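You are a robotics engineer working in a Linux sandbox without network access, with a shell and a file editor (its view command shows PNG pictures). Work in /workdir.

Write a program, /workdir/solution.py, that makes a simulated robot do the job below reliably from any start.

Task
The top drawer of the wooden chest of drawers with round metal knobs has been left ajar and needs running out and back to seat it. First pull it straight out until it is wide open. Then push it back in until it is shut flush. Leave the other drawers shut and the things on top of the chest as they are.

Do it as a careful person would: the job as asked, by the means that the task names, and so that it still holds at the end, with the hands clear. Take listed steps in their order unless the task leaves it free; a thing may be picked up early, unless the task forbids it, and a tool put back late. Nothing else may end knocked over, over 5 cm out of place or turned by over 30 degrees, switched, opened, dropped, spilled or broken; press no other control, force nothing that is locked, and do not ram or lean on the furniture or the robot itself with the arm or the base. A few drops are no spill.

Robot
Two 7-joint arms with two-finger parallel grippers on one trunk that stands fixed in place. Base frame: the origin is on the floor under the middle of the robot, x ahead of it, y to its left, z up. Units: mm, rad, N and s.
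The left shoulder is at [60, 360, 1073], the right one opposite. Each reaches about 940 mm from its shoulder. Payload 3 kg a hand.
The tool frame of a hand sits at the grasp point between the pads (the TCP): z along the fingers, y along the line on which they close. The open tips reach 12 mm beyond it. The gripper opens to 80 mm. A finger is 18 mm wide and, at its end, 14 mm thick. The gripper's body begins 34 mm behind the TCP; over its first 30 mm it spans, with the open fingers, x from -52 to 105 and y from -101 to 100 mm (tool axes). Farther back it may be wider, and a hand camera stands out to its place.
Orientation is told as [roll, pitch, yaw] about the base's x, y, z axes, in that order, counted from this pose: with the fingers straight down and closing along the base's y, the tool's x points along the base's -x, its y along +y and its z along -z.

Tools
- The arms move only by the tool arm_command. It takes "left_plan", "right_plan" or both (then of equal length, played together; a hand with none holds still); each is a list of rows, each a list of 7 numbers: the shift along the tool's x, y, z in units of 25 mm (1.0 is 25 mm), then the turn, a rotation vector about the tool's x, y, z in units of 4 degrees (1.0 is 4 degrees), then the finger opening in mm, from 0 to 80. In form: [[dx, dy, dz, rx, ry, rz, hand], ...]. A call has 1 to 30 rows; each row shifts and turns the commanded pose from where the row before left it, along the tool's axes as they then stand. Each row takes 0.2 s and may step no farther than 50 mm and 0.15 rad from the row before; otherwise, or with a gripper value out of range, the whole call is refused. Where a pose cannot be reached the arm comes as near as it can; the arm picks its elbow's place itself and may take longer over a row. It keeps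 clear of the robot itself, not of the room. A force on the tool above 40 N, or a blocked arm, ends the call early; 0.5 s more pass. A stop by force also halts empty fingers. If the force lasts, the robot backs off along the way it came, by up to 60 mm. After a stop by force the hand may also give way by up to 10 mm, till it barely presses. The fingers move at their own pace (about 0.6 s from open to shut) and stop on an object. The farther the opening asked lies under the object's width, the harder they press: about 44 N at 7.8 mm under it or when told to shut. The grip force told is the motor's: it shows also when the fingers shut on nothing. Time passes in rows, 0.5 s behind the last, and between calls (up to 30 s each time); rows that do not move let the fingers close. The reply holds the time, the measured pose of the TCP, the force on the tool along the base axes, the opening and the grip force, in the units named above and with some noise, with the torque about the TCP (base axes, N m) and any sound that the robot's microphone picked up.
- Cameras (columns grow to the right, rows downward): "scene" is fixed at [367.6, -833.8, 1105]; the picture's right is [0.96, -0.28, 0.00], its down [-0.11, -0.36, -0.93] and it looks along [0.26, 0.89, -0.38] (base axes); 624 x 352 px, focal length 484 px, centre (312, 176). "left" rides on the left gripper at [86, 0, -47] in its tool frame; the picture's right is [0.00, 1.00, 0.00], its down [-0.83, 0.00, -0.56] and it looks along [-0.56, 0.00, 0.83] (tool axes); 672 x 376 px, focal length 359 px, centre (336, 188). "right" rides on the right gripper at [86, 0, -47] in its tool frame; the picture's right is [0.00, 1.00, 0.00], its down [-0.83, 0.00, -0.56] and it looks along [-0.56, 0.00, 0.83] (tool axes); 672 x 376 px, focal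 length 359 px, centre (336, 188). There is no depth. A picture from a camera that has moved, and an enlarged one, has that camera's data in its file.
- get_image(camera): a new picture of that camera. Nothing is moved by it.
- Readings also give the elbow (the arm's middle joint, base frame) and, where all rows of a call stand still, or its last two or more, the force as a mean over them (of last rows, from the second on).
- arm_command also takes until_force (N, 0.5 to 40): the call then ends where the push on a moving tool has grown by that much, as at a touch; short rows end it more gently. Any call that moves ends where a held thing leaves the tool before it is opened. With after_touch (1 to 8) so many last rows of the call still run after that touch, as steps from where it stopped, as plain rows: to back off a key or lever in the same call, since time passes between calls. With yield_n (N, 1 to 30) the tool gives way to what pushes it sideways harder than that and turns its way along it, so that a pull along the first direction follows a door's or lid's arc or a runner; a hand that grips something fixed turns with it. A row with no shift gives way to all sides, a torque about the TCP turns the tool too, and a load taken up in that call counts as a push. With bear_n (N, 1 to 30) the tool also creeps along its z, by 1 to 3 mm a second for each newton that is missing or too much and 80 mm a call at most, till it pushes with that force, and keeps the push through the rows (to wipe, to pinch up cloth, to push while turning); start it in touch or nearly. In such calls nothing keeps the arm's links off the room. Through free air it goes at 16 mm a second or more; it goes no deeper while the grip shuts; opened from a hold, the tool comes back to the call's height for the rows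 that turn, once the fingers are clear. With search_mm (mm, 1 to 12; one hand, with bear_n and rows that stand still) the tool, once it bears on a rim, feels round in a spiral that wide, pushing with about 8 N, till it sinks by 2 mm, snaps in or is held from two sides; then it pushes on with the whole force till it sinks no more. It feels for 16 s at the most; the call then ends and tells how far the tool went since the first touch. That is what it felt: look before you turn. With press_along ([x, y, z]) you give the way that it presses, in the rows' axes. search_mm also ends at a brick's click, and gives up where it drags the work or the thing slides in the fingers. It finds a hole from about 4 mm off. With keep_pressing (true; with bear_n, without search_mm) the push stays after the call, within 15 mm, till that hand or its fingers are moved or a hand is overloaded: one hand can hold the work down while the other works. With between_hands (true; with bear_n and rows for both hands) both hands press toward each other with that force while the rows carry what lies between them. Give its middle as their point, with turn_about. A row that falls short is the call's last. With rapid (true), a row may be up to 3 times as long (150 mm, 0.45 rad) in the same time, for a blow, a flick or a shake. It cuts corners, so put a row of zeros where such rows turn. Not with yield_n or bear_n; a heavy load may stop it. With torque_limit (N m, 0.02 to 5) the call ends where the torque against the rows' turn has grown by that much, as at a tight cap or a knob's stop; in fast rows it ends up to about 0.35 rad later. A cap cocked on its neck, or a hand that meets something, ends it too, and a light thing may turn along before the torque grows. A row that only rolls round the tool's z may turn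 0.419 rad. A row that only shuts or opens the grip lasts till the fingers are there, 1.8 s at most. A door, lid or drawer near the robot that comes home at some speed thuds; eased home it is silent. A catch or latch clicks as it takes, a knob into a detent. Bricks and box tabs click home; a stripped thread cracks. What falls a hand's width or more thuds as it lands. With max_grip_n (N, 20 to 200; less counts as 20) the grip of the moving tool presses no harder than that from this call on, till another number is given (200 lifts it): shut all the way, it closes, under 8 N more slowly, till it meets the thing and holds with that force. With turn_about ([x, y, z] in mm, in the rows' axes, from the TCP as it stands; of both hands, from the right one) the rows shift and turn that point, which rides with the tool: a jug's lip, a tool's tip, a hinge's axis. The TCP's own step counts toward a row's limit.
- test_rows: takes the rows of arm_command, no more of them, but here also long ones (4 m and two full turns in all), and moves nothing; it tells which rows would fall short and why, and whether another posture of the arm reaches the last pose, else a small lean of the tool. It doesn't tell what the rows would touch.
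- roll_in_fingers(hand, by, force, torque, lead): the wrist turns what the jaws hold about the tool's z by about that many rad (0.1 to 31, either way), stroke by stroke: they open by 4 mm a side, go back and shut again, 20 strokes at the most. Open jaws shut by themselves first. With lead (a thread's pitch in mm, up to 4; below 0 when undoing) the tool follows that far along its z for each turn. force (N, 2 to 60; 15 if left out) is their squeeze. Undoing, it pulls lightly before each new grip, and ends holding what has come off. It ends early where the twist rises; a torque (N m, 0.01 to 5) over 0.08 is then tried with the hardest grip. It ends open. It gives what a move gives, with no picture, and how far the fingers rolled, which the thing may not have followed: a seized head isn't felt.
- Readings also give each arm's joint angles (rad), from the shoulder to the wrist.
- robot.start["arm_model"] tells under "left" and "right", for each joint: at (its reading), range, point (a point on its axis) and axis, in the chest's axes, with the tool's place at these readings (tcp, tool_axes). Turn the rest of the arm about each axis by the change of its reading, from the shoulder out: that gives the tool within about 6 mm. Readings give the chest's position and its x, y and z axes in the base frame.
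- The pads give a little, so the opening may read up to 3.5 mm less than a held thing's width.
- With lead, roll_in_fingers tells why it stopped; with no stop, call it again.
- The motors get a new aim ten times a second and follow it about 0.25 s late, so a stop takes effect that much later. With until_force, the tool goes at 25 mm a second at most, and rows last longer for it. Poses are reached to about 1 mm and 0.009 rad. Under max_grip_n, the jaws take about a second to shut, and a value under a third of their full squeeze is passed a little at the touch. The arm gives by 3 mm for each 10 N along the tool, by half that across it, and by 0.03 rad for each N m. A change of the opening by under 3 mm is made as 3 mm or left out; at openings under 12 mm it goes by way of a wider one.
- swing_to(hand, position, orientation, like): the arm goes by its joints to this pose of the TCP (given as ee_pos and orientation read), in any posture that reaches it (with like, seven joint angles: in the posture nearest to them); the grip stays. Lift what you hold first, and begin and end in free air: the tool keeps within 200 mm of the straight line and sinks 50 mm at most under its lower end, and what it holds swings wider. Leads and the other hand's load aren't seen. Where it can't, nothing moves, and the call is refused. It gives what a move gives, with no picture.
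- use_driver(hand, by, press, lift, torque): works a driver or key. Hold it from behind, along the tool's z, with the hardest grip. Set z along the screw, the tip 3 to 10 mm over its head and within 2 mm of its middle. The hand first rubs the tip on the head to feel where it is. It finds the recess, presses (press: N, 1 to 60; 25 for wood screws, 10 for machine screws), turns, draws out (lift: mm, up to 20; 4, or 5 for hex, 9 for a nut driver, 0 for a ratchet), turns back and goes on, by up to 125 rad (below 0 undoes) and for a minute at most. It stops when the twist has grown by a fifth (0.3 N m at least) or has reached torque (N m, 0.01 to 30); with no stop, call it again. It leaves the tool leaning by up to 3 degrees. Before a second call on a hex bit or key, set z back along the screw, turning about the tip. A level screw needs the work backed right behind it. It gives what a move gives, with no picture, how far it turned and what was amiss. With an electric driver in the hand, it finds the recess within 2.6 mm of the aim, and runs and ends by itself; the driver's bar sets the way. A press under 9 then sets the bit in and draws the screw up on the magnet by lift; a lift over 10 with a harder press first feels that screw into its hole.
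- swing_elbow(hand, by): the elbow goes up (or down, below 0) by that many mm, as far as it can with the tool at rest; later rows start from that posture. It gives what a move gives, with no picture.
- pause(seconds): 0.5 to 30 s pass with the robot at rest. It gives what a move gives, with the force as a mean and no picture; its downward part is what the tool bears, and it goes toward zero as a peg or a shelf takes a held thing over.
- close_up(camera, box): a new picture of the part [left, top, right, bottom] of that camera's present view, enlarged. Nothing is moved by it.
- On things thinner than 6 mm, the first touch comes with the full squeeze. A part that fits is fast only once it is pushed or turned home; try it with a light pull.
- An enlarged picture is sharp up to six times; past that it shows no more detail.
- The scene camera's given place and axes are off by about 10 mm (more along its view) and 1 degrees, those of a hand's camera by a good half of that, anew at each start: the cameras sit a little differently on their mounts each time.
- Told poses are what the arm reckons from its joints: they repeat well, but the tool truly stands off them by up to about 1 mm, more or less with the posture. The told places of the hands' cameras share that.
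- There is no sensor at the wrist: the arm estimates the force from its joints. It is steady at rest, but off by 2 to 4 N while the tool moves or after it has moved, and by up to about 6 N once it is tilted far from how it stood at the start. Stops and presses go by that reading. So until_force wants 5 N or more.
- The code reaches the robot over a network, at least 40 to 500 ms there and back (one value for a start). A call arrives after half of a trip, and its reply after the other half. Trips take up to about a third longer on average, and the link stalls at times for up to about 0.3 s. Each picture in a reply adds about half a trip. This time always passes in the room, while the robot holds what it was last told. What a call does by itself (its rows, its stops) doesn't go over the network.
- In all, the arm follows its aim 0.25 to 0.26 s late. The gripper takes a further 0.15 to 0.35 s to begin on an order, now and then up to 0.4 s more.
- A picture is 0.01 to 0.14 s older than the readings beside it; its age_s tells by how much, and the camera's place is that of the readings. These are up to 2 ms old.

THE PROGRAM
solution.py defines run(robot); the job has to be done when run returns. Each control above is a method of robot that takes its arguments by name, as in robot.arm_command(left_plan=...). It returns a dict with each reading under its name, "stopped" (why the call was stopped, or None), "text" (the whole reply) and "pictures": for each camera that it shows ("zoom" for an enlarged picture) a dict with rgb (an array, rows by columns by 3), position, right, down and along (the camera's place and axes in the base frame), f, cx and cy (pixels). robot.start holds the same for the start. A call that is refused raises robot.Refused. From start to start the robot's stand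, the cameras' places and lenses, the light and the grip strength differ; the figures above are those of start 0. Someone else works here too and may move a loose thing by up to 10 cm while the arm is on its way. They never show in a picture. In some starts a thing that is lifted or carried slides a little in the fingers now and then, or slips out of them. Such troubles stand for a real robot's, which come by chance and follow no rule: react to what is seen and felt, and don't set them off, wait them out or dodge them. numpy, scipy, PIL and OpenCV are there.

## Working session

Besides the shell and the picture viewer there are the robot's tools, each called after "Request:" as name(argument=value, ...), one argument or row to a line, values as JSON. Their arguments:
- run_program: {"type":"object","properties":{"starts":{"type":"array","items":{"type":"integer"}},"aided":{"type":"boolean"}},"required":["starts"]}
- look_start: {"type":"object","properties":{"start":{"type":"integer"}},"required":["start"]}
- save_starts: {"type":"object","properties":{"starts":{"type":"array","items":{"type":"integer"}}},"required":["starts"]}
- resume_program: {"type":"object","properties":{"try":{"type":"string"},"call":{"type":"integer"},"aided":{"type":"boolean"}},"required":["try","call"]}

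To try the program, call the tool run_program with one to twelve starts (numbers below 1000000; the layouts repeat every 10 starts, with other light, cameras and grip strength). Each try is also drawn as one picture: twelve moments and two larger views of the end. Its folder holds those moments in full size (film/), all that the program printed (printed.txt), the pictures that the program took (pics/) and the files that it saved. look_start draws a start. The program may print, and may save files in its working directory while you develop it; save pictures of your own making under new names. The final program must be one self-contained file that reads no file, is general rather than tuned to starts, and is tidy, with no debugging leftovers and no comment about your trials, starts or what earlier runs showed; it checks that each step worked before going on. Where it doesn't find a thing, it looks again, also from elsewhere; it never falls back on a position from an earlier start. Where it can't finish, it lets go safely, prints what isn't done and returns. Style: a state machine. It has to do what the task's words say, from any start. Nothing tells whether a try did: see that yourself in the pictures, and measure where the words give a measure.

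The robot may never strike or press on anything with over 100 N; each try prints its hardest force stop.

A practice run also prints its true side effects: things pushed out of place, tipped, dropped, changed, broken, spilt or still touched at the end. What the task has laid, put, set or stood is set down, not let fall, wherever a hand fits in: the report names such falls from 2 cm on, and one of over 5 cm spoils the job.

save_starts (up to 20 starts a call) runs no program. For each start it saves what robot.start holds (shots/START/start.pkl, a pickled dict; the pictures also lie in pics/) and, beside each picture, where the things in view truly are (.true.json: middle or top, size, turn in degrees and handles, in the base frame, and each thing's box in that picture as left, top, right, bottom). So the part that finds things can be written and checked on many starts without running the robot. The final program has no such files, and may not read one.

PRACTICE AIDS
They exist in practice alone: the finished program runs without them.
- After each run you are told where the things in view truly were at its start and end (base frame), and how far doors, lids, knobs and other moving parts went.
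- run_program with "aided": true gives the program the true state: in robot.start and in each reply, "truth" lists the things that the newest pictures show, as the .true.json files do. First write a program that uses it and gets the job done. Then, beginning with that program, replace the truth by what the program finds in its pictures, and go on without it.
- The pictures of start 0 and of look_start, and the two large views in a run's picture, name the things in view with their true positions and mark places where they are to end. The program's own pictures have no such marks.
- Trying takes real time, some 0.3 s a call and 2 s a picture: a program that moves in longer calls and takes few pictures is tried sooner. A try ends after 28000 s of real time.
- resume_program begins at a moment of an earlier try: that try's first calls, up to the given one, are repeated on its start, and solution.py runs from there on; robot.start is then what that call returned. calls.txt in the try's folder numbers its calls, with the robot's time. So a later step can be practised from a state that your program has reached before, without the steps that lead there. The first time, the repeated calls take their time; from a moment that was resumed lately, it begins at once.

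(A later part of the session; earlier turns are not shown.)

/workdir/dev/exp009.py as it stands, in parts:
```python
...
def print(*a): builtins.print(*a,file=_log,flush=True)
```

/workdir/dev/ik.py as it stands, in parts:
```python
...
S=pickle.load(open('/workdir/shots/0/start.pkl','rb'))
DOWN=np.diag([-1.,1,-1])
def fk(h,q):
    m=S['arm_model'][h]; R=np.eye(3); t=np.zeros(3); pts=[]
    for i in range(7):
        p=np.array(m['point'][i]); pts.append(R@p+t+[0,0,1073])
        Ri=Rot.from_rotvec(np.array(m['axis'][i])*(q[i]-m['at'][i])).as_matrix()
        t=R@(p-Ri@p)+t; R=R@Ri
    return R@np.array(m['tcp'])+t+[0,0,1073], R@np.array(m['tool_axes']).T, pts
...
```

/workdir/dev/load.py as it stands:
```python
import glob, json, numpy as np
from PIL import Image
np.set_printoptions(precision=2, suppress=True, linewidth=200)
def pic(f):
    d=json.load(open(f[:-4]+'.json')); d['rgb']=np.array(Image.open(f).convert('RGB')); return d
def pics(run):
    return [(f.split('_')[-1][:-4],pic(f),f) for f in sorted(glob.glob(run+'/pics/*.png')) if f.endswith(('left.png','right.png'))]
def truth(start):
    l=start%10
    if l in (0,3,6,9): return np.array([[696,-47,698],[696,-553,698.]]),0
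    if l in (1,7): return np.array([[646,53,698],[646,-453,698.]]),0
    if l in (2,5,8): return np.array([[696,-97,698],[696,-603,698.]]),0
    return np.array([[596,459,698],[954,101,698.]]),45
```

View /tmp/m.png

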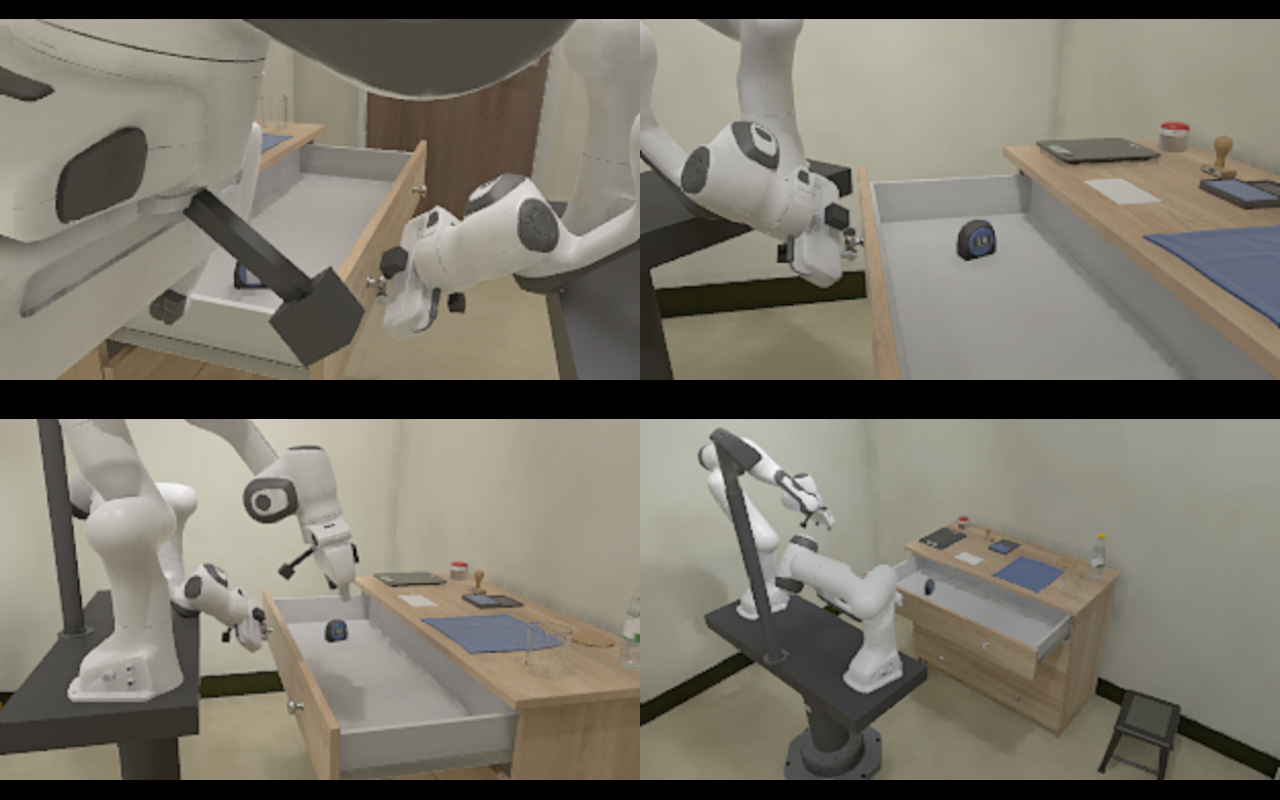

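```bash
cd /workdir; cat > dev/t_clear.py <<'EOF'
import sys; sys.path.insert(0,'dev')
from ik import *
from load import pic
from scipy.optimize import least_squares
np.set_printoptions(precision=2, suppress=True, linewidth=200)
def frames(h,q):
    m=S['arm_model'][h]; R=np.eye(3); t=np.zeros(3); P=[];A=[]
    for i in range(7):
        p=np.array(m['point'][i]); P.append(R@p+t+[0,0,1073]); A.append(R@np.array(m['axis'][i]))
        Ri=Rot.from_rotvec(np.array(m['axis'][i])*(q[i]-m['at'][i])).as_matrix()
        t=R@(p-Ri@p)+t; R=R@Ri
    return np.array(P),np.array(A)
EDGE=195
def clear(h,q,sign=None):
    P,A=frames(h,q); w=P[4]; b=A[5]*(sign or -np.sign(A[5][2])); f=A[4]*np.sign(A[4]@(P[3]-w))
    best=1e9
    for y,z,r in ((85,0,48),(90,50,35),(70,110,28)):
        c=w+b*y+f*z; d=np.array([max(c[0]-EDGE,0),max(abs(c[1])-500,0),max(c[2]-740,0)]); best=min(best,np.linalg.norm(d)-r)
    return best,b,w+b*85
def tool(yaw,tilt,roll=0,lean=0): return (Rot.from_euler('z',yaw)*Rot.from_euler('x',-lean,degrees=True)*Rot.from_euler('y',-tilt,degrees=True)).as_matrix()@DOWN@Rot.from_euler('z',roll,degrees=True).as_matrix()
def solve(h,p,R,q0,q6):
    def res(q):
        pp,RR,_=fk(h,q); return np.r_[(pp-p),300*Rot.from_matrix(RR@R.T).as_rotvec(),300*(q[5]-q6)]
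    r=least_squares(res,q0); return r.x,r.cost
if __name__=='__main__':
    p=pic('runs/008_start22/pics/000_scene.png')
    for uv in ((77,123),(62,300),(70,200)):
        d=np.array(p['along'])+np.array(p['right'])*(uv[0]-p['cx'])/p['f']+np.array(p['down'])*(uv[1]-p['cy'])/p['f']; o=np.array(p['position']); print(uv,o+d*(740-o[2])/d[2])
    for n,h,q in (('C blocked','right',[2.098,1.288,-.833,2.485,.218,.024,1.133]),('C ok','right',[2.147,1.251,-.834,2.525,.089,0.044,1.283]),('A','right',[2.122,1.264,-.862,2.389,.113,.15,1.225]),('B','left',[2.236,1.204,-.841,2.466,.049,.199,1.346]),('D','left',[1.824,1.114,-.787,2.541,.241,.42,1.42])):
        print(n,*clear(h,np.array(q)))
    for name,h,k,side in (('A','right',(403,-47),1),('B','left',(353,53),-1),('C','right',(403,-97),1),('Bright','right',(353,53),1),('Aleft','left',(403,-47),-1),('Cleft','left',(403,-97),-1)):
        for lean in (0,15,30,45):
            s=''
            for q6 in (-.4,-.2,0,.2,.4):
                q,c=solve(h,np.r_[k,698.],tool(0,45,0,lean*side),np.array([2.1,1.25,-.85,2.45,.1,.1,1.3]),q6)
                s+=' | q6 %.1f: '%q6+('clr %3.0f q2 %.2f q7 %.2f'%(clear(h,q)[0],q[1],q[6]) if c<1 else '   --   ')
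            print(name,lean,s)
EOF
python3 dev/t_clear.py
```

```text
(77, 123) [175.84 493.06 740.  ]
(62, 300) [ 184.66 -256.44  740.  ]
(70, 200) [180.39  38.89 740.  ]
C blocked -9.759124045903263 [-0.64  0.05 -0.77] [ 183.92 -100.23  778.24]
C ok 1.610253882437405 [-0.68 -0.09 -0.73] [ 164.46 -111.34  789.61]
A -2.065360063598291 [-0.66 -0.04 -0.75] [177.88 -59.26 785.93]
B 8.35339555843882 [-0.69  0.15 -0.71] [132.09  72.31 796.35]
D 18.352742787310973 [-0.65 -0.33 -0.68] [217.8  115.82 802.31]
A 0  | q6 -0.4:    --    | q6 -0.2:    --    | q6 0.0: clr -23 q2 1.31 q7 -1.17 | q6 0.2: clr -18 q2 1.53 q7 -0.24 | q6 0.4: clr  -9 q2 1.73 q7 0.05
A 15  | q6 -0.4: clr 118 q2 1.52 q7 3.32 | q6 -0.2:    --    | q6 0.0: clr -38 q2 1.36 q7 0.33 | q6 0.2: clr -37 q2 1.52 q7 0.25 | q6 0.4: clr -37 q2 1.69 q7 0.27
A 30  | q6 -0.4:    --    | q6 -0.2:    --    | q6 0.0:    --    | q6 0.2: clr -31 q2 1.38 q7 0.88 | q6 0.4: clr -48 q2 1.60 q7 0.52
A 45  | q6 -0.4:    --    | q6 -0.2:    --    | q6 0.0:    --    | q6 0.2:    --    | q6 0.4:    --   
B 0  | q6 -0.4:    --    | q6 -0.2:    --    | q6 0.0: clr -30 q2 1.34 q7 -0.75 | q6 0.2: clr  -9 q2 1.52 q7 -0.05 | q6 0.4: clr -17 q2 1.69 q7 0.20
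B 15  | q6 -0.4: clr  69 q2 1.49 q7 3.51 | q6 -0.2:    --    | q6 0.0: clr -37 q2 1.31 q7 0.57 | q6 0.2: clr -38 q2 1.47 q7 0.41 | q6 0.4: clr -38 q2 1.63 q7 0.40
B 30  | q6 -0.4:    --    | q6 -0.2:    --    | q6 0.0:    --    | q6 0.2: clr  -9 q2 1.26 q7 1.17 | q6 0.4: clr -44 q2 1.52 q7 0.66
B 45  | q6 -0.4:    --    | q6 -0.2:    --    | q6 0.0:    --    | q6 0.2:    --    | q6 0.4:    --   
C 0  | q6 -0.4:    --    | q6 -0.2:    --    | q6 0.0:    --    | q6 0.2: clr -30 q2 1.47 q7 -0.67 | q6 0.4: clr -15 q2 1.70 q7 -0.16
C 15  | q6 -0.4: clr 127 q2 1.50 q7 2.62 | q6 -0.2:    --    | q6 0.0: clr -14 q2 1.40 q7 -0.26 | q6 0.2: clr -30 q2 1.55 q7 -0.02 | q6 0.4: clr -34 q2 1.71 q7 0.10
C 30  | q6 -0.4: clr -29 q2 1.41 q7 4.46 | q6 -0.2:    --    | q6 0.0:    --    | q6 0.2: clr -48 q2 1.49 q7 0.48 | q6 0.4: clr -48 q2 1.66 q7 0.34
C 45  | q6 -0.4:    --    | q6 -0.2:    --    | q6 0.0:    --    | q6 0.2:    --    | q6 0.4: clr -48 q2 1.54 q7 0.68
Bright 0  | q6 -0.4: clr  86 q2 1.49 q7 3.65 | q6 -0.2:    --    | q6 0.0: clr -29 q2 1.35 q7 0.59 | q6 0.2: clr -27 q2 1.52 q7 0.51 | q6 0.4: clr -28 q2 1.70 q7 0.52
Bright 15  | q6 -0.4:    --    | q6 -0.2:    --    | q6 0.0:    --    | q6 0.2: clr -17 q2 1.32 q7 1.10 | q6 0.4: clr -33 q2 1.55 q7 0.74
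Bright 30  | q6 -0.4:    --    | q6 -0.2:    --    | q6 0.0:    --    | q6 0.2:    --    | q6 0.4:    --   
Bright 45  | q6 -0.4:    --    | q6 -0.2:    --    | q6 0.0:    --    | q6 0.2:    --    | q6 0.4:    --   
Aleft 0  | q6 -0.4: clr 143 q2 1.51 q7 3.32 | q6 -0.2: clr  -1 q2 1.23 q7 1.61 | q6 0.0: clr -20 q2 1.39 q7 0.27 | q6 0.2: clr -21 q2 1.56 q7 0.31 | q6 0.4: clr -23 q2 1.74 q7 0.37
Aleft 15  | q6 -0.4:    --    | q6 -0.2:    --    | q6 0.0:    --    | q6 0.2: clr -30 q2 1.41 q7 0.83 | q6 0.4: clr -36 q2 1.62 q7 0.59
Aleft 30  | q6 -0.4:    --    | q6 -0.2:    --    | q6 0.0:    --    | q6 0.2:    --    | q6 0.4: clr -16 q2 1.36 q7 1.08
Aleft 45  | q6 -0.4:    --    | q6 -0.2:    --    | q6 0.0:    --    | q6 0.2:    --    | q6 0.4:    --   
Cleft 0  | q6 -0.4: clr  32 q2 1.45 q7 4.31 | q6 -0.2:    --    | q6 0.0: clr -30 q2 1.35 q7 0.86 | q6 0.2: clr -29 q2 1.54 q7 0.58 | q6 0.4: clr -28 q2 1.73 q7 0.54
Cleft 15  | q6 -0.4:    --    | q6 -0.2:    --    | q6 0.0:    --    | q6 0.2:    --    | q6 0.4: clr -31 q2 1.56 q7 0.80
Cleft 30  | q6 -0.4:    --    | q6 -0.2:    --    | q6 0.0:    --    | q6 0.2:    --    | q6 0.4:    --   
Cleft 45  | q6 -0.4:    --    | q6 -0.2:    --    | q6 0.0:    --    | q6 0.2:    --    | q6 0.4:    --   
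```

```bash
cd /workdir && ls && ls dev runs && wc -l dev/v1.py && cat dev/v1.py
```

```text
dev
pics
runs
shots
solution.py
start0
dev:
base.py
cov.py
exp009.py
feat.py
ik.py
load.py
mont.py
part_exp.py
part_vision.py
t_clear.py
t_coarse.py
t_fine.py
t_geo.py
t_slip.py
t_sub.py
t_swing.py
trace.py
v1.py
vision.py

runs:
002_start4
003_start1
004_start1
005_start1
006_start0
006_start2
006_start4
006_start7
007_start1
007_start2
007_start3
007_start4
008_start20
008_start21
008_start22
008_start24
008_start25
008_start26
008_start27
008_start34
009_start25
009_start27
009_start4
010_start40
010_start41
010_start42
010_start44
011_start42
697 dev/v1.py
"""Runs the ajar top drawer of a chest all the way out, then back in until it is flush.

The hand cameras find the chest by its columns of metal knobs. One hand takes a
knob of the top drawer, pulls until the drawer stands against its end stop and
pushes until it is home; a last look measures that it is flush.

Lengths are in mm and forces in N, in the base frame. A pose is (position, axes).
"""

import itertools
import re
from dataclasses import dataclass, replace
from enum import Enum, auto

import cv2
import numpy as np
from scipy.optimize import least_squares
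from scipy.spatial.transform import Rotation

HANDS = ("left", "right")
MIRROR = {"left": 1, "right": -1}
SHOULDER = np.array([60.0, 360.0, 1073.0])
UP = np.array([0.0, 0.0, 1.0])
FINGERS_DOWN = np.diag([-1.0, 1.0, -1.0])
OPEN, SHUT = 80, 0

# Places and headings (degrees) of the left hand; the right hand mirrors them.
PARK = ((450, 450, 950), 0)
LOOKOUTS = (((470, 230, 960), 0), PARK, ((430, 480, 950), 40), ((480, 270, 1000), -30), ((380, 540, 950), 75))
LOOK_TILT = 15

# The tilt keeps the gripper's body off the drawer front, the lean keeps the wrist off its limits.
GRASP_TILT, GRASP_LEAN = 45, 30
GRASP_DEPTH = 3
BEST_SIDE_OFFSET = 300
ARM_REACH = 880
ROOM_TO_OPEN = 360
MOST_GRASPS = 6

# Close looks, as the wrist's roll (degrees) and the knob's place in the tool frame.
SIGHTING_LOOKS = ((0, (-70, 0, 90)), (-60, (0, 0, 140)), (0, (40, 0, 100)), (0, (-35, 0, 50)),
                  (-30, (-20, 0, 110)), (0, (0, 40, 120)), (0, (0, -40, 120)))
MEASURING_LOOKS = ((0, (40, 0, 100)), (0, (50, 0, 130)), (0, (40, 40, 110)), (0, (40, -40, 110)))

STROKE, STROKE_STEP = 50, 2.5
TOUCH_FORCE = 6
END_STOP_FORCE = 8
HARDEST_FORCE = 36
SIDE_FORCE_ALLOWED = 3
SIDE_GIVE = 0.12
TRIAL_TRAVEL = 7
LONGEST_TRAVEL = 700
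FLUSH = 4


class Trouble(Exception):
    """The job cannot go on."""


# ---------------------------------------------------------------------- geometry

def unit(vector):
    return vector / np.linalg.norm(vector, axis=-1, keepdims=True)


def mirrored(hand, place):
    return np.asarray(place, float) * [1, MIRROR[hand], 1]


def tool_axes(heading, tilt, lean=0.0, roll=0.0):
    """Fingers tilted from straight down toward a heading (rad), then leaning about it (degrees)."""
    turn = Rotation.from_euler("ZXY", [heading, -np.radians(lean), -np.radians(tilt)])
    return turn.as_matrix() @ FINGERS_DOWN @ Rotation.from_euler("z", roll, degrees=True).as_matrix()


def lookout_pose(hand, lookout):
    place, heading = lookout
    return mirrored(hand, place), tool_axes(np.radians(heading) * MIRROR[hand], LOOK_TILT)


def gap_between(start, goal):
    """The distance and the angle between two poses."""
    return np.linalg.norm(goal[0] - start[0]), Rotation.from_matrix(start[1].T @ goal[1]).magnitude()


def rows_between(start, goal, count, opening):
    """Command rows that lead straight from one pose to another."""
    turn = Rotation.from_matrix(start[1].T @ goal[1]).as_rotvec() / count
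    shift = start[1].T @ (goal[0] - start[0]) / count
    return [np.r_[Rotation.from_rotvec(-turn * i).apply(shift) / 25, np.degrees(turn) / 4, opening].tolist()
            for i in range(count)]


def meeting_point(origins, rays):
    across = np.eye(3) - rays[:, :, None] * rays[:, None, :]
    return np.linalg.solve(across.sum(axis=0), np.einsum("nij,nj->i", across, origins))


@dataclass
class Chest:
    """The chest's front as two columns of knobs; row 0 belongs to the top drawer."""

    origin: np.ndarray
    heading: float
    spacing: float
    opening: float
    heights: np.ndarray
    diameter: float

    @property
    def out(self):
        return -np.array([np.cos(self.heading), np.sin(self.heading), 0.0])

    @property
    def leftward(self):
        return np.array([-np.sin(self.heading), np.cos(self.heading), 0.0])

    def knob(self, row, column):
        """The middle of a knob's head; the column is 1 on the left and -1 on the right."""
        middle = np.r_[self.origin, self.heights[row]] + self.out * self.opening * (row == 0)
        return middle + self.leftward * column * self.spacing / 2


# ------------------------------------------------------------------------ vision

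class View:
    """A hand camera's picture. Warmth is high on wood, lit or shaded, and low on metal."""

    def __init__(self, hand, picture):
        self.hand = hand
        self.position = np.array(picture["position"], float)
        self.axes = np.array([picture[key] for key in ("right", "down", "along")], float).T
        self.focal = float(picture["f"])
        self.centre = np.array([picture["cx"], picture["cy"]], float) - 0.5
        rgb = cv2.GaussianBlur(np.asarray(picture["rgb"], np.float32), (0, 0), 1.0) + 4
        self.warmth = np.log(rgb[..., 0] / rgb[..., 1])
        self.shade = np.log(rgb.sum(axis=2))

    def placed(self, mount):
        """The camera's true place and axes, given the shift and turn on its mount."""
        return self.position + self.axes @ mount[:3], self.axes @ Rotation.from_rotvec(mount[3:]).as_matrix()

    def pixels(self, points, mount):
        position, axes = self.placed(mount)
        local = (points - position) @ axes
        return self.centre + self.focal * local[..., :2] / np.maximum(local[..., 2:], 1.0)

    def rays(self, pixels):
        return unit(np.c_[(pixels - self.centre) / self.focal, np.ones(len(pixels))]) @ self.axes.T


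def sample(image, pixels):
    return cv2.remap(image, pixels.astype(np.float32), None, cv2.INTER_LINEAR, borderValue=np.nan)


def metal_spots(view):
    """Roundish grey spots surrounded by wood, as (ray, angular size)."""
    coded = np.clip(view.warmth * 200 + 80, 0, 255).astype(np.uint8)
    wood = (cv2.medianBlur(coded, 91).astype(np.float32) - 80) / 200
    grey = (wood - view.warmth > 0.08).astype(np.uint8)
    grey = cv2.morphologyEx(grey, cv2.MORPH_OPEN, np.ones((3, 3), np.uint8))
    count, labels, stats, _ = cv2.connectedComponentsWithStats(grey)
    height, width = grey.shape
    spots = []
    for label in sorted(range(1, count), key=lambda i: -stats[i, cv2.CC_STAT_AREA]):
        left, top, wide, high, area = stats[label]
        if area < 20 or min(left, top, width - left - wide, height - top - high) < 1:
            continue
        box = np.s_[max(top - 6, 0):top + high + 6, max(left - 6, 0):left + wide + 6]
        inside = (labels[box] == label).astype(np.uint8)
        ring = cv2.dilate(inside, np.ones((11, 11), np.uint8)) > cv2.dilate(inside, np.ones((5, 5), np.uint8))
        around = view.warmth[box][ring]
        if np.median(around) < 0.1 or np.mean(np.abs(around - np.median(around)) < 0.06) < 0.7:
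            continue
        rows, columns = np.nonzero(inside)
        rays = view.rays(np.c_[columns + box[1].start, rows + box[0].start])
        ray = unit(rays.mean(axis=0))
        minor, major = 4 * np.sqrt(np.abs(np.linalg.eigvalsh(np.cov(rays.T))[1:]))
        is_stem = any(np.linalg.norm(ray - head) < 1.2 * size for head, size in spots)
        if major < 2.5 * minor and not is_stem:
            spots.append((ray, major))
    return spots


def triangulate_knobs(views):
    """Places and diameters of the knob-sized spots on which several views agree."""
    spots = [(index, view.position, *spot) for index, view in enumerate(views) for spot in metal_spots(view)]
    if not spots:
        return []
    source, origins, rays, sizes = map(np.array, zip(*spots))
    too_parallel = np.cos(0.12)
    guesses = []
    for pair in map(list, itertools.combinations(range(len(spots)), 2)):
        if source[pair[0]] == source[pair[1]] or rays[pair[0]] @ rays[pair[1]] > too_parallel:
            continue
        offsets = meeting_point(origins[pair], rays[pair]) - origins
        distances = np.linalg.norm(offsets, axis=1) + 1e-6
        diameters = sizes * distances
        diameter = diameters[pair].mean()
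        miss = np.linalg.norm(offsets - rays * distances[:, None], axis=1) / (12 + 0.025 * distances)
        agreement = 1 - miss ** 2 - (np.log(diameters / diameter) / 0.4) ** 2
        if 18 < diameter < 60 and agreement[pair].min() > 0.3:
            guesses.append((np.maximum(agreement, 0), diameter))
    knobs, unused = [], np.ones(len(spots))
    while guesses:
        agreement, diameter = max(guesses, key=lambda guess: guess[0] @ unused)
        if agreement @ unused < 1.2:
            break
        used = agreement * unused > 0
        unused[used] = 0
        if (rays[used] @ rays[used].T).min() < too_parallel:
            knobs.append((meeting_point(origins[used], rays[used]), diameter))
    return knobs


def find_chest(views):
    """A rough model of the chest, if columns of knobs show with the top row standing proud."""
    found = triangulate_knobs(views)
    if not found:
        return None
    knobs, diameters = map(np.array, zip(*found))
    best, best_count = None, 3
    for one, other in itertools.combinations(knobs, 2):
        middle, spacing = (one + other) / 2, np.linalg.norm(one - other)
        if abs(one[2] - other[2]) > 30 or not 150 < spacing < 1000:
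            continue
        inward = unit(np.cross(one - other, UP))
        inward *= np.sign(inward @ middle)
        proud = (middle - knobs) @ inward
        in_column = np.abs(np.abs((knobs - middle) @ np.cross(UP, inward)) - spacing / 2) < 30
        member = in_column & (proud > -30) & (proud < 250)
        heights = []
        for height in sorted(knobs[member, 2], reverse=True):
            if not heights or heights[-1] - height > 60:
                heights.append(height)
        if member.sum() <= best_count or heights[0] < middle[2] + 80:
            continue
        top = member & (knobs[:, 2] > heights[0] - 60)
        opening = proud[top].mean() - np.median(proud[member & ~top])
        if opening > 15:
            best_count = member.sum()
            best = Chest(middle[:2], np.arctan2(inward[1], inward[0]), spacing, opening,
                         np.array(heights), np.median(diameters[member]))
    return best


def find_head(view, mount, chest, expected, leeway):
    """The pixel in the middle of a knob's head within leeway of where it is expected, or None.

    The picture is redrawn as if it looked straight at the knob, with the stem
    pointing down, and the head's oval outline is matched in that patch.
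    """
    offset = expected - view.placed(mount)[0]
    sight = unit(offset)
    facing = -sight @ chest.out
    if facing < 0.25:
        return None
    sideways = unit(np.cross(chest.out + 1e-3 * UP, sight))
    stemward = np.cross(sideways, sight)
    step = chest.diameter / 50
    half, reach = 38, int(leeway / step)
    ticks = np.arange(-half - reach, half + reach + 1) * step
    pixels = view.pixels(expected + ticks[None, :, None] * sideways + ticks[:, None, None] * stemward, mount)
    patch = sample(view.warmth, pixels)
    if np.isnan(patch[half + reach, half + reach]):
        return None
    metal = np.nan_to_num(np.clip((np.nanmedian(patch) - patch) / 0.12, 0, 1), nan=0.5).astype(np.float32)

    down, across = np.mgrid[-half:half + 1, -half:half + 1]
    squash = np.sqrt(0.22 + 0.78 * facing ** 2)
    radius = np.hypot(across, down / squash)
    clear_of_stem = down < 0.75 * radius * squash
    is_sharp = chest.diameter * view.focal / np.linalg.norm(offset) > 30
    best, best_score = None, 0.45 if is_sharp else 0.3
    for size in range(20, 33):
        inner = clear_of_stem * (radius < size) * (radius > size - 6)
        outer = clear_of_stem * (radius >= size) * (radius < size + 6)
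        outline = (inner / inner.sum() - outer / outer.sum()).astype(np.float32)
        _, score, _, (x, y) = cv2.minMaxLoc(cv2.matchTemplate(metal, outline, cv2.TM_CCORR))
        if score > best_score and 0 < min(x, y) and max(x, y) < 2 * reach:
            best, best_score = pixels[y + half, x + half], score
    return best


def adjust(chest, mounts, views, leeway):
    """Fits the chest and the cameras' mounts to the knobs in all the views.

    Returns both, and the (view, row, column) of each sighting that the fit explains.
    """
    sightings = []
    for view, row, column in itertools.product(views, range(len(chest.heights)), (1, -1)):
        knob = chest.knob(row, column)
        pixel = find_head(view, mounts[view.hand], chest, knob, leeway)
        if pixel is not None:
            noise = 0.6 + 0.6 * view.focal / np.linalg.norm(knob - view.position)
            sightings.append((view, row, column, pixel, noise))

    def unpack(x):
        fitted = replace(chest, origin=x[12:14], heading=x[14], spacing=x[15], opening=x[16], heights=x[17:])
        return fitted, {"left": x[:6], "right": x[6:12]}

    def misses(x):
        fitted, placed = unpack(x)
        return np.reshape([(view.pixels(fitted.knob(row, column), placed[view.hand]) - pixel) / noise
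                           for view, row, column, pixel, noise in sightings], (-1, 2))

    start = np.r_[mounts["left"], mounts["right"], chest.origin, chest.heading, chest.spacing,
                  chest.opening, chest.heights]
    usual = np.r_[np.zeros(12), start[12:]]
    spread = np.r_[([6.0] * 3 + [0.012] * 3) * 2, 40, 40, 0.1, 40, 40, [40] * len(chest.heights)]
    x = least_squares(lambda x: np.r_[misses(x).ravel(), (x - usual) / spread], start,
                      x_scale=spread, loss="soft_l1").x
    explained = [sighting[:3] for sighting, miss in zip(sightings, misses(x)) if np.linalg.norm(miss) < 2.5]
    return *unpack(x), explained


def measure_opening(view, mount, chest, column):
    """How far the top drawer stands open, from a slanting look at its knob, or None."""
    expected = chest.knob(0, column)
    pixel = find_head(view, mount, chest, expected, leeway=30)
    if pixel is None:
        return None
    changes = np.arange(-60, 60, 0.25)
    misses = np.linalg.norm(view.pixels(expected + chest.out * changes[:, None], mount) - pixel, axis=1)
    return chest.opening + changes[misses.argmin()] if misses.min() < 12 else None


def front_came_along(before, after, mount, chest, knob):
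    """Whether the wood grain under a held knob moved with the hand rather than stayed behind."""
    across, down = np.meshgrid(np.arange(-70, 70, 0.5), np.arange(0, 65, 0.5))
    front = knob - chest.out * 0.7 * chest.diameter + across[..., None] * chest.leftward - down[..., None] * UP

    def grain(view, travel):
        clear_of_fingers = view.shade[:int(0.72 * len(view.shade))]
< truncated lines 393-428 >
...rn distance < within and angle < 0.08

    def look(self, hand):
        return View(hand, self.robot.get_image(camera=hand)["pictures"][hand])

    def play(self, plans, **guards):
        """Plays each hand's rows and tells whether they ran to their end."""
        for first in range(0, max(map(len, plans.values())), 30):
            part = {f"{hand}_plan": rows[first:first + 30] for hand, rows in plans.items()}
            self.reading = self.robot.arm_command(**part, **guards)
            if self.reading["stopped"]:
                return False
        return True

    def travel(self, goals, **guards):
        """Leads open hands straight to their poses and lets them come to rest."""
        gaps = np.array([gap_between(self.pose(hand), goal) for hand, goal in goals.items()])
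        count = int((gaps / [30, 0.1]).max()) + 1
        return self.play({hand: rows_between(self.pose(hand), goal, count, OPEN) + [[0] * 6 + [OPEN]]
                          for hand, goal in goals.items()}, **guards)

    def move(self, goals):
        """Travels through free air; after a stop it feels its way once more."""
        if not self.travel(goals) and not self.travel(goals, until_force=10):
            raise Trouble("something is in the arm's way")

    def swing(self, hand, goal, posture):
        """Goes by the joints to a pose in a posture like the given one; tells whether it arrived."""
        orientation = Rotation.from_matrix(goal[1] @ FINGERS_DOWN).as_euler("xyz")
        try:
            self.reading = self.robot.swing_to(hand=hand, position=goal[0].tolist(),
                                               orientation=orientation.tolist(), like=posture)
        except self.robot.Refused:
            return False
        return self.is_at(hand, goal, within=15)

    def can_follow(self, hand, poses):
        legs = zip([self.pose(hand), *poses], poses)
        rows = [row for start, goal in legs for row in rows_between(start, goal, 30 // len(poses), OPEN)]
        return "fall short" not in self.robot.test_rows(**{f"{hand}_plan": rows})["text"]

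    def set_fingers(self, hand, opening):
        for _ in range(2):
            if self.play({hand: [[0] * 6 + [opening]]}):
                return

    def drag(self, hand, shift, step, **guards):
        """Shifts a gripping hand by so many mm a row; tells whether it ran to the end."""
        position, axes = self.pose(hand)
        count = max(1, round(np.linalg.norm(shift) / step))
        return self.play({hand: rows_between((position, axes), (position + shift, axes), count, SHUT)}, **guards)


# --------------------------------------------------------------------------- job

class State(Enum):
    SURVEY = auto()
    TAKE_STAND = auto()
    SIGHT = auto()
    GRASP = auto()
    PULL = auto()
    PUSH = auto()
    INSPECT = auto()
    WITHDRAW = auto()
    DONE = auto()


class Ending(Enum):
    """Why the drawer stopped running."""

    END_STOP = auto()
    KNOB_LOST = auto()
    OUT_OF_REACH = auto()


class DrawerJob:
    """The state machine: each state's method does its step, checks it and names the next state."""

    def __init__(self, robot):
        self.arms = Arms(robot)
        self.views = [View(hand, robot.start["pictures"][hand]) for hand in HANDS]
        self.mounts = {hand: np.zeros(6) for hand in HANDS}
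        self.chest = None
        self.stands = []
        self.hand = self.column = self.side = None
        self.is_low = False
        self.force_at_rest = np.zeros(3)
        self.grasps = 0
        self.ajar = self.widest = 0.0
        self.pull_is_over = self.was_wide_open = self.is_flush = False
        self.troubles = []

    def run(self):
        steps = {State.SURVEY: self.survey, State.TAKE_STAND: self.take_stand, State.SIGHT: self.sight,
                 State.GRASP: self.grasp, State.PULL: self.pull, State.PUSH: self.push,
                 State.INSPECT: self.inspect, State.WITHDRAW: self.withdraw}
        state = State.SURVEY
        while state is not State.DONE:
            try:
                state = steps[state]()
            except (Trouble, self.arms.robot.Refused) as trouble:
                self.troubles.append(str(trouble))
                state = State.DONE if state is State.WITHDRAW else State.WITHDRAW
        self.report()

    # States

    def survey(self):
        """Looks from one lookout after another until the chest's knobs are found."""
        for visited, lookout in enumerate(LOOKOUTS, start=1):
            self.arms.move({hand: lookout_pose(hand, lookout) for hand in HANDS})
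            self.views += [self.arms.look(hand) for hand in HANDS]
            chest = find_chest(self.views) if visited > 1 else None
            if chest is None:
                continue
            chest, mounts, _ = adjust(chest, self.mounts, self.views, leeway=30)
            chest, mounts, sightings = adjust(chest, mounts, self.views, leeway=12)
            if sum(row == 0 for _, row, _ in sightings) >= 3 and len(sightings) >= 8:
                self.chest, self.mounts = chest, mounts
                self.stands = self.rank_stands()
                return State.TAKE_STAND
        raise Trouble("no chest with its top drawer ajar was found")

    def take_stand(self):
        """Brings a hand before a knob, in a posture from which it can run the drawer out and in."""
        self.rise()
        if not self.stands:
            raise Trouble("no hand can take a knob and run the drawer all the way")
        self.hand = None
        self.arms.move({hand: lookout_pose(hand, PARK) for hand in HANDS})
        self.hand, self.column, self.side = self.stands.pop(0)
        chest, axes = self.chest, self.grasp_axes()
        self.arms.move({self.hand: (self.knob() + chest.out * 150 + UP * 240, tool_axes(chest.heading, LOOK_TILT))})
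        self.views.append(self.arms.look(self.hand))
        self.is_low = True
        if self.arms.swing(self.hand, (self.knob() + chest.out * 180 + UP * 40, axes), self.low_elbow_posture()):
            if self.stroke_is_in_reach():
                return State.SIGHT
        return State.TAKE_STAND

    def sight(self):
        """Pins the knob down, and the camera on its mount, by close looks from several sides."""
        close_views = []
        for look in SIGHTING_LOOKS:
            close_views.append(self.look_at_knob(*look))
            self.chest, self.mounts, sightings = adjust(self.chest, self.mounts, self.views + close_views, leeway=12)
            if sum((view, 0, self.column) in sightings for view in close_views) >= 4:
                self.ajar = self.widest = self.chest.opening
                return State.GRASP if self.stroke_is_in_reach() else State.TAKE_STAND
        return State.TAKE_STAND

    def grasp(self):
        """Comes in along the knob's axis and closes on the rim of its head."""
        if self.grasps == MOST_GRASPS:
            raise Trouble("the drawer could not be run any farther by its knob")
        self.grasps += 1
        place, axes = self.knob() - self.chest.out * GRASP_DEPTH, self.grasp_axes()
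        self.arms.move({self.hand: (place + self.chest.out * 35, axes)})
        self.arms.travel({self.hand: (place, axes)}, until_force=8)
        if not self.arms.is_at(self.hand, (place, axes), within=5):
            return State.INSPECT
        self.force_at_rest = self.arms.force(self.hand)
        self.arms.set_fingers(self.hand, SHUT)
        if not self.holds_knob():
            return State.INSPECT
        return State.PUSH if self.pull_is_over else State.PULL

    def pull(self):
        """Pulls the drawer straight out to its end stop."""
        ending = self.run_drawer(self.chest.out)
        if ending is Ending.KNOB_LOST or self.chest.opening < self.ajar + 3 * TRIAL_TRAVEL:
            return State.INSPECT
        self.pull_is_over = True
        self.widest = self.chest.opening
        self.was_wide_open = ending is Ending.END_STOP
        if not self.was_wide_open:
            self.troubles.append(f"the arm could not follow the drawer beyond {self.widest:.0f} mm")
        return State.PUSH

    def push(self):
        """Eases the drawer home."""
        self.run_drawer(-self.chest.out)
        return State.INSPECT

    def inspect(self):
        """Lets go and measures where the drawer stands."""
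        self.let_go()
        for look in MEASURING_LOOKS:
            opening = measure_opening(self.look_at_knob(*look), self.mounts[self.hand], self.chest, self.column)
            if opening is not None:
                self.chest.opening = opening
                self.is_flush = self.pull_is_over and opening < FLUSH
                return State.WITHDRAW if self.is_flush else State.GRASP
        raise Trouble("the knob could not be found again")

    def withdraw(self):
        """Leaves the hand open and clear of the chest."""
        self.rise()
        return State.DONE

    def report(self):
        if self.was_wide_open:
            print(f"The top drawer was pulled out to its end stop, about {self.widest:.0f} mm.")
        else:
            print("Not done: the top drawer was not pulled wide open.")
        if self.is_flush:
            print(f"It is shut, {self.chest.opening:+.1f} mm from the plane of the other drawers as measured.")
        else:
            print("Not done: the top drawer was not seen shut flush.")
        for trouble in self.troubles:
            print(f"Trouble: {trouble}.")

    # Placing the hand

    def knob(self):
        return self.chest.knob(0, self.column)

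    def grasp_axes(self, roll=0):
        return tool_axes(self.chest.heading, GRASP_TILT, GRASP_LEAN * self.side, roll * self.side)

    def rank_stands(self):
        """Each (hand, column, side of the shoulder on which the knob runs), the handiest first."""
        stands = []
        for hand, column in itertools.product(HANDS, (1, -1)):
            offset = self.chest.knob(0, column) - mirrored(hand, SHOULDER)
            aside = offset @ self.chest.leftward
            overreach = max(0.0, np.linalg.norm(offset) - ARM_REACH)
            if overreach < 100:
                cost = abs(abs(aside) - BEST_SIDE_OFFSET) + 10 * overreach
                stands.append((cost, hand, column, 1 if aside > 0 else -1))
        return [stand[1:] for stand in sorted(stands)]

    def low_elbow_posture(self):
        """Joint angles with the elbow lowered on the knob's side, so that the wrist can tilt forward."""
        inward = -self.side * MIRROR[self.hand]
        shoulder = 1.8 * inward - float(self.chest.heading) * MIRROR[self.hand]
        return [shoulder, 1.3, -0.9 * inward, 2.3, 0.0, 0.15, 1.0 * inward]

    def stroke_is_in_reach(self):
        openings = (self.chest.opening, ROOM_TO_OPEN, -2 * GRASP_DEPTH)
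        places = [replace(self.chest, opening=opening).knob(0, self.column) for opening in openings]
        return self.arms.can_follow(self.hand, [(place, self.grasp_axes()) for place in places])

    def look_at_knob(self, roll, place_in_tool):
        axes = self.grasp_axes(roll)
        self.arms.move({self.hand: (self.knob() - axes @ place_in_tool, axes)})
        return self.arms.look(self.hand)

    def holds_knob(self):
        return 0.75 < self.arms.width(self.hand) / self.chest.diameter < 1.4

    def let_go(self):
        if self.arms.width(self.hand) < OPEN - 5:
            self.arms.set_fingers(self.hand, OPEN)
        if self.arms.width(self.hand) < 1.5 * self.chest.diameter:
            raise Trouble("the fingers do not open")

    def rise(self):
        """Takes a hand that is down at the drawer back from it and up."""
        if self.is_low:
            self.let_go()
            position, axes = self.arms.pose(self.hand)
            clear = position + self.chest.out * max(0.0, 60 - (position - self.knob()) @ self.chest.out)
            self.arms.move({self.hand: (clear, axes)})
            above = np.r_[clear[:2], self.knob()[2] + 240] + self.chest.out * 40
            self.arms.move({self.hand: (above, tool_axes(self.chest.heading, LOOK_TILT))})
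            self.is_low = False

    # Running the drawer

    def run_drawer(self, way):
        """Runs the held drawer along a direction as far as it goes, and tells what ended that.

        A stop by force proves no end stop, so the drawer is tried again after each.
        """
        origin, running_force = self.arms.position(self.hand), None
        while self.advance(origin, way) < LONGEST_TRAVEL:
            ending = self.try_drawer(way, HARDEST_FORCE if running_force is None else running_force + END_STOP_FORCE)
            if ending is not None:
                return ending
            running = True
            while running and self.advance(origin, way) < LONGEST_TRAVEL:
                running_force, start = self.resistance(way), self.arms.position(self.hand)
                running = self.arms.drag(self.hand, way * STROKE + self.relief(way), STROKE_STEP,
                                         until_force=TOUCH_FORCE)
                self.chest.opening += self.advance(start, self.chest.out)
                if not self.holds_knob():
                    return Ending.KNOB_LOST
                if self.arms.heard_click() and self.chest.opening < self.ajar / 2:
                    return Ending.END_STOP
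                running = running and self.advance(start, way) > 0.8 * STROKE
        return Ending.OUT_OF_REACH

    def try_drawer(self, way, force_limit):
        """Loads the drawer little by little. Gives None once it runs, else what holds it up.

        The pads may slide on the knob, so the camera has to confirm that the drawer came along.
        """
        before, start = self.arms.look(self.hand), self.arms.position(self.hand)
        for _ in range(20):
            self.arms.drag(self.hand, way * 2, 1)
            if not self.holds_knob():
                return Ending.KNOB_LOST
            if self.advance(start, way) > TRIAL_TRAVEL:
                after = self.arms.look(self.hand)
                if not front_came_along(before, after, self.mounts[self.hand], self.chest, self.knob()):
                    return Ending.END_STOP
                self.chest.opening += self.advance(start, self.chest.out)
                return None
            if self.resistance(way) > min(force_limit, HARDEST_FORCE):
                return Ending.END_STOP
        return Ending.OUT_OF_REACH

    def advance(self, start, way):
        return (self.arms.position(self.hand) - start) @ way

    def resistance(self, way):
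        return -(self.arms.force(self.hand) - self.force_at_rest) @ way

    def relief(self, way):
        """A small sideways shift that gives way to what the runners push aside."""
        aside = self.arms.force(self.hand) - self.force_at_rest + self.resistance(way) * way
        excess = np.linalg.norm(aside) - SIDE_FORCE_ALLOWED
        return unit(aside) * excess * SIDE_GIVE if excess > 0 else np.zeros(3)


def run(robot):
    DrawerJob(robot).run()
```

```bash
cd /workdir && cat dev/trace.py && cat dev/ik.py && cat dev/t_clear.py
```

```text
_log = open("log.txt", "w")
def _wrap(cls, name, show):
    f = getattr(cls, name)
    def g(self, *a, **k):
        r = f(self, *a, **k)
        print(name, show(self, a, k, r), file=_log, flush=True)
        return r
    setattr(cls, name, g)
np.set_printoptions(precision=1, suppress=True, linewidth=200)
for _n in ("survey", "take_stand", "sight", "grasp", "pull", "push", "inspect", "withdraw"):
    _wrap(DrawerJob, _n, lambda s, a, k, r: f"-> {r.name} t={s.arms.reading['time_s']} knob={s.chest.knob(0, s.column or 1)} hd={np.degrees(s.chest.heading):.2f} open={s.chest.opening:.1f} d={s.chest.diameter:.1f} {s.hand} {s.column} rest={s.force_at_rest} grip={s.arms.reading.get(str(s.hand)+'_gripper_force')} q={s.arms.reading.get(str(s.hand)+'_joint angles')}")
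_wrap(DrawerJob, "try_drawer", lambda s, a, k, r: f"limit={a[1]:.1f} res={s.resistance(a[0]):.1f} {r} open={s.chest.opening:.1f}")
_wrap(Arms, "drag", lambda s, a, k, r: f"{np.linalg.norm(a[1]):.0f} {s.position(a[0])} F={s.force(a[0])} w={s.width(a[0])} {(s.reading['stopped'] or '')[:90]} {re.findall('heard.*', s.reading['text']) or ''}")
def _now(s):
    for t in s.reading.get("truth") or []:
        if t["name"] == "top chest drawer":
            return t["now"], np.array(t["handles"]), np.array(t["axis"])
def _slip(s, a, k, r):
    n = _now(s)
    if n is None: return ""
    d = s.position(a[0]) - n[1]
    return f"      TRUE {n[0]} rel {d[np.linalg.norm(d, axis=1).argmin()] @ unit(n[2]):.1f}"
if False: pass
_f = Arms.drag
def _g(self, *a, **k):
    r = _f(self, *a, **k)
    t = _slip(self, a, k, r)
    if t: print(t, file=_log, flush=True)
    return r
Arms.drag = _g
import numpy as np, pickle
from scipy.spatial.transform import Rotation as Rot
from scipy.optimize import minimize
np.set_printoptions(precision=2, suppress=True, linewidth=200)
S=pickle.load(open('/workdir/shots/0/start.pkl','rb'))
DOWN=np.diag([-1.,1,-1])
def fk(h,q):
    m=S['arm_model'][h]; R=np.eye(3); t=np.zeros(3); pts=[]
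    for i in range(7):
        p=np.array(m['point'][i]); pts.append(R@p+t+[0,0,1073])
        Ri=Rot.from_rotvec(np.array(m['axis'][i])*(q[i]-m['at'][i])).as_matrix()
        t=R@(p-Ri@p)+t; R=R@Ri
    return R@np.array(m['tcp'])+t+[0,0,1073], R@np.array(m['tool_axes']).T, pts
def best(h,p,R,q0):
    rng=np.array(S['arm_model'][h]['range'])
    def eq(x):
        pp,RR,_=fk(h,x[:7]); return np.r_[(pp-p)/300,Rot.from_matrix(RR@R.T).as_rotvec()]
    r=minimize(lambda x:-x[7],np.r_[q0,0],constraints=[{'type':'eq','fun':eq},{'type':'ineq','fun':lambda x:np.r_[x[:7]-rng[:,0]-x[7],rng[:,1]-x[:7]-x[7]]}],method='SLSQP',options={'maxiter':60})
    return r.x[:7], (r.x[7] if np.abs(eq(r.x)).max()<1e-3 else -9)
if __name__=='__main__':
  for name,h,k,yaw in [('A','right',(696,-47),0),('A','left',(696,-47),0),('A','right',(696,-553),0),('C','right',(696,-97),0),('C','left',(696,-97),0),('C','right',(696,-603),0),('B','left',(646,53),0),('B','right',(646,53),0),('B','right',(646,-453),0),('D','left',(596,459),45)]:
    n=-np.array([np.cos(np.radians(yaw)),np.sin(np.radians(yaw)),0])
    for tilt,phi in ((45,0),(40,0),(45,30),(45,-30)):
        R=Rot.from_rotvec(n*np.radians(phi)).as_matrix()@Rot.from_euler('xyz',[0,-tilt,yaw],degrees=True).as_matrix()@DOWN
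        q=np.array([1.2,1.2,-.6,2,0,-.3,.8]); 
        if k[1]<-400: q=np.array([-1.2,1.2,.6,2,0,-.3,-.8])
        ms=[]
        for s in (-50,50,150,220,293):
            q,m=best(h,np.r_[k,698]+n*s,R,q); ms.append(m)
        print(name,h,k,tilt,phi,np.array(ms),q)
import sys; sys.path.insert(0,'dev')
from ik import *
from load import pic
from scipy.optimize import least_squares
np.set_printoptions(precision=2, suppress=True, linewidth=200)
def frames(h,q):
    m=S['arm_model'][h]; R=np.eye(3); t=np.zeros(3); P=[];A=[]
    for i in range(7):
        p=np.array(m['point'][i]); P.append(R@p+t+[0,0,1073]); A.append(R@np.array(m['axis'][i]))
        Ri=Rot.from_rotvec(np.array(m['axis'][i])*(q[i]-m['at'][i])).as_matrix()
        t=R@(p-Ri@p)+t; R=R@Ri
    return np.array(P),np.array(A)
EDGE=195
def clear(h,q,sign=None):
    P,A=frames(h,q); w=P[4]; b=A[5]*(sign or -np.sign(A[5][2])); f=A[4]*np.sign(A[4]@(P[3]-w))
    best=1e9
    for y,z,r in ((85,0,48),(90,50,35),(70,110,28)):
        c=w+b*y+f*z; d=np.array([max(c[0]-EDGE,0),max(abs(c[1])-500,0),max(c[2]-740,0)]); best=min(best,np.linalg.norm(d)-r)
    return best,b,w+b*85
def tool(yaw,tilt,roll=0,lean=0): return (Rot.from_euler('z',yaw)*Rot.from_euler('x',-lean,degrees=True)*Rot.from_euler('y',-tilt,degrees=True)).as_matrix()@DOWN@Rot.from_euler('z',roll,degrees=True).as_matrix()
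def solve(h,p,R,q0,q6):
    def res(q):
        pp,RR,_=fk(h,q); return np.r_[(pp-p),300*Rot.from_matrix(RR@R.T).as_rotvec(),300*(q[5]-q6)]
    r=least_squares(res,q0); return r.x,r.cost
if __name__=='__main__':
    p=pic('runs/008_start22/pics/000_scene.png')
    for uv in ((77,123),(62,300),(70,200)):
        d=np.array(p['along'])+np.array(p['right'])*(uv[0]-p['cx'])/p['f']+np.array(p['down'])*(uv[1]-p['cy'])/p['f']; o=np.array(p['position']); print(uv,o+d*(740-o[2])/d[2])
    for n,h,q in (('C blocked','right',[2.098,1.288,-.833,2.485,.218,.024,1.133]),('C ok','right',[2.147,1.251,-.834,2.525,.089,0.044,1.283]),('A','right',[2.122,1.264,-.862,2.389,.113,.15,1.225]),('B','left',[2.236,1.204,-.841,2.466,.049,.199,1.346]),('D','left',[1.824,1.114,-.787,2.541,.241,.42,1.42])):
        print(n,*clear(h,np.array(q)))
    for name,h,k,side in (('A','right',(403,-47),1),('B','left',(353,53),-1),('C','right',(403,-97),1),('Bright','right',(353,53),1),('Aleft','left',(403,-47),-1),('Cleft','left',(403,-97),-1)):
        for lean in (0,15,30,45):
            s=''
            for q6 in (-.4,-.2,0,.2,.4):
                q,c=solve(h,np.r_[k,698.],tool(0,45,0,lean*side),np.array([2.1,1.25,-.85,2.45,.1,.1,1.3]),q6)
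                s+=' | q6 %.1f: '%q6+('clr %3.0f q2 %.2f q7 %.2f'%(clear(h,q)[0],q[1],q[6]) if c<1 else '   --   ')
            print(name,lean,s)
```

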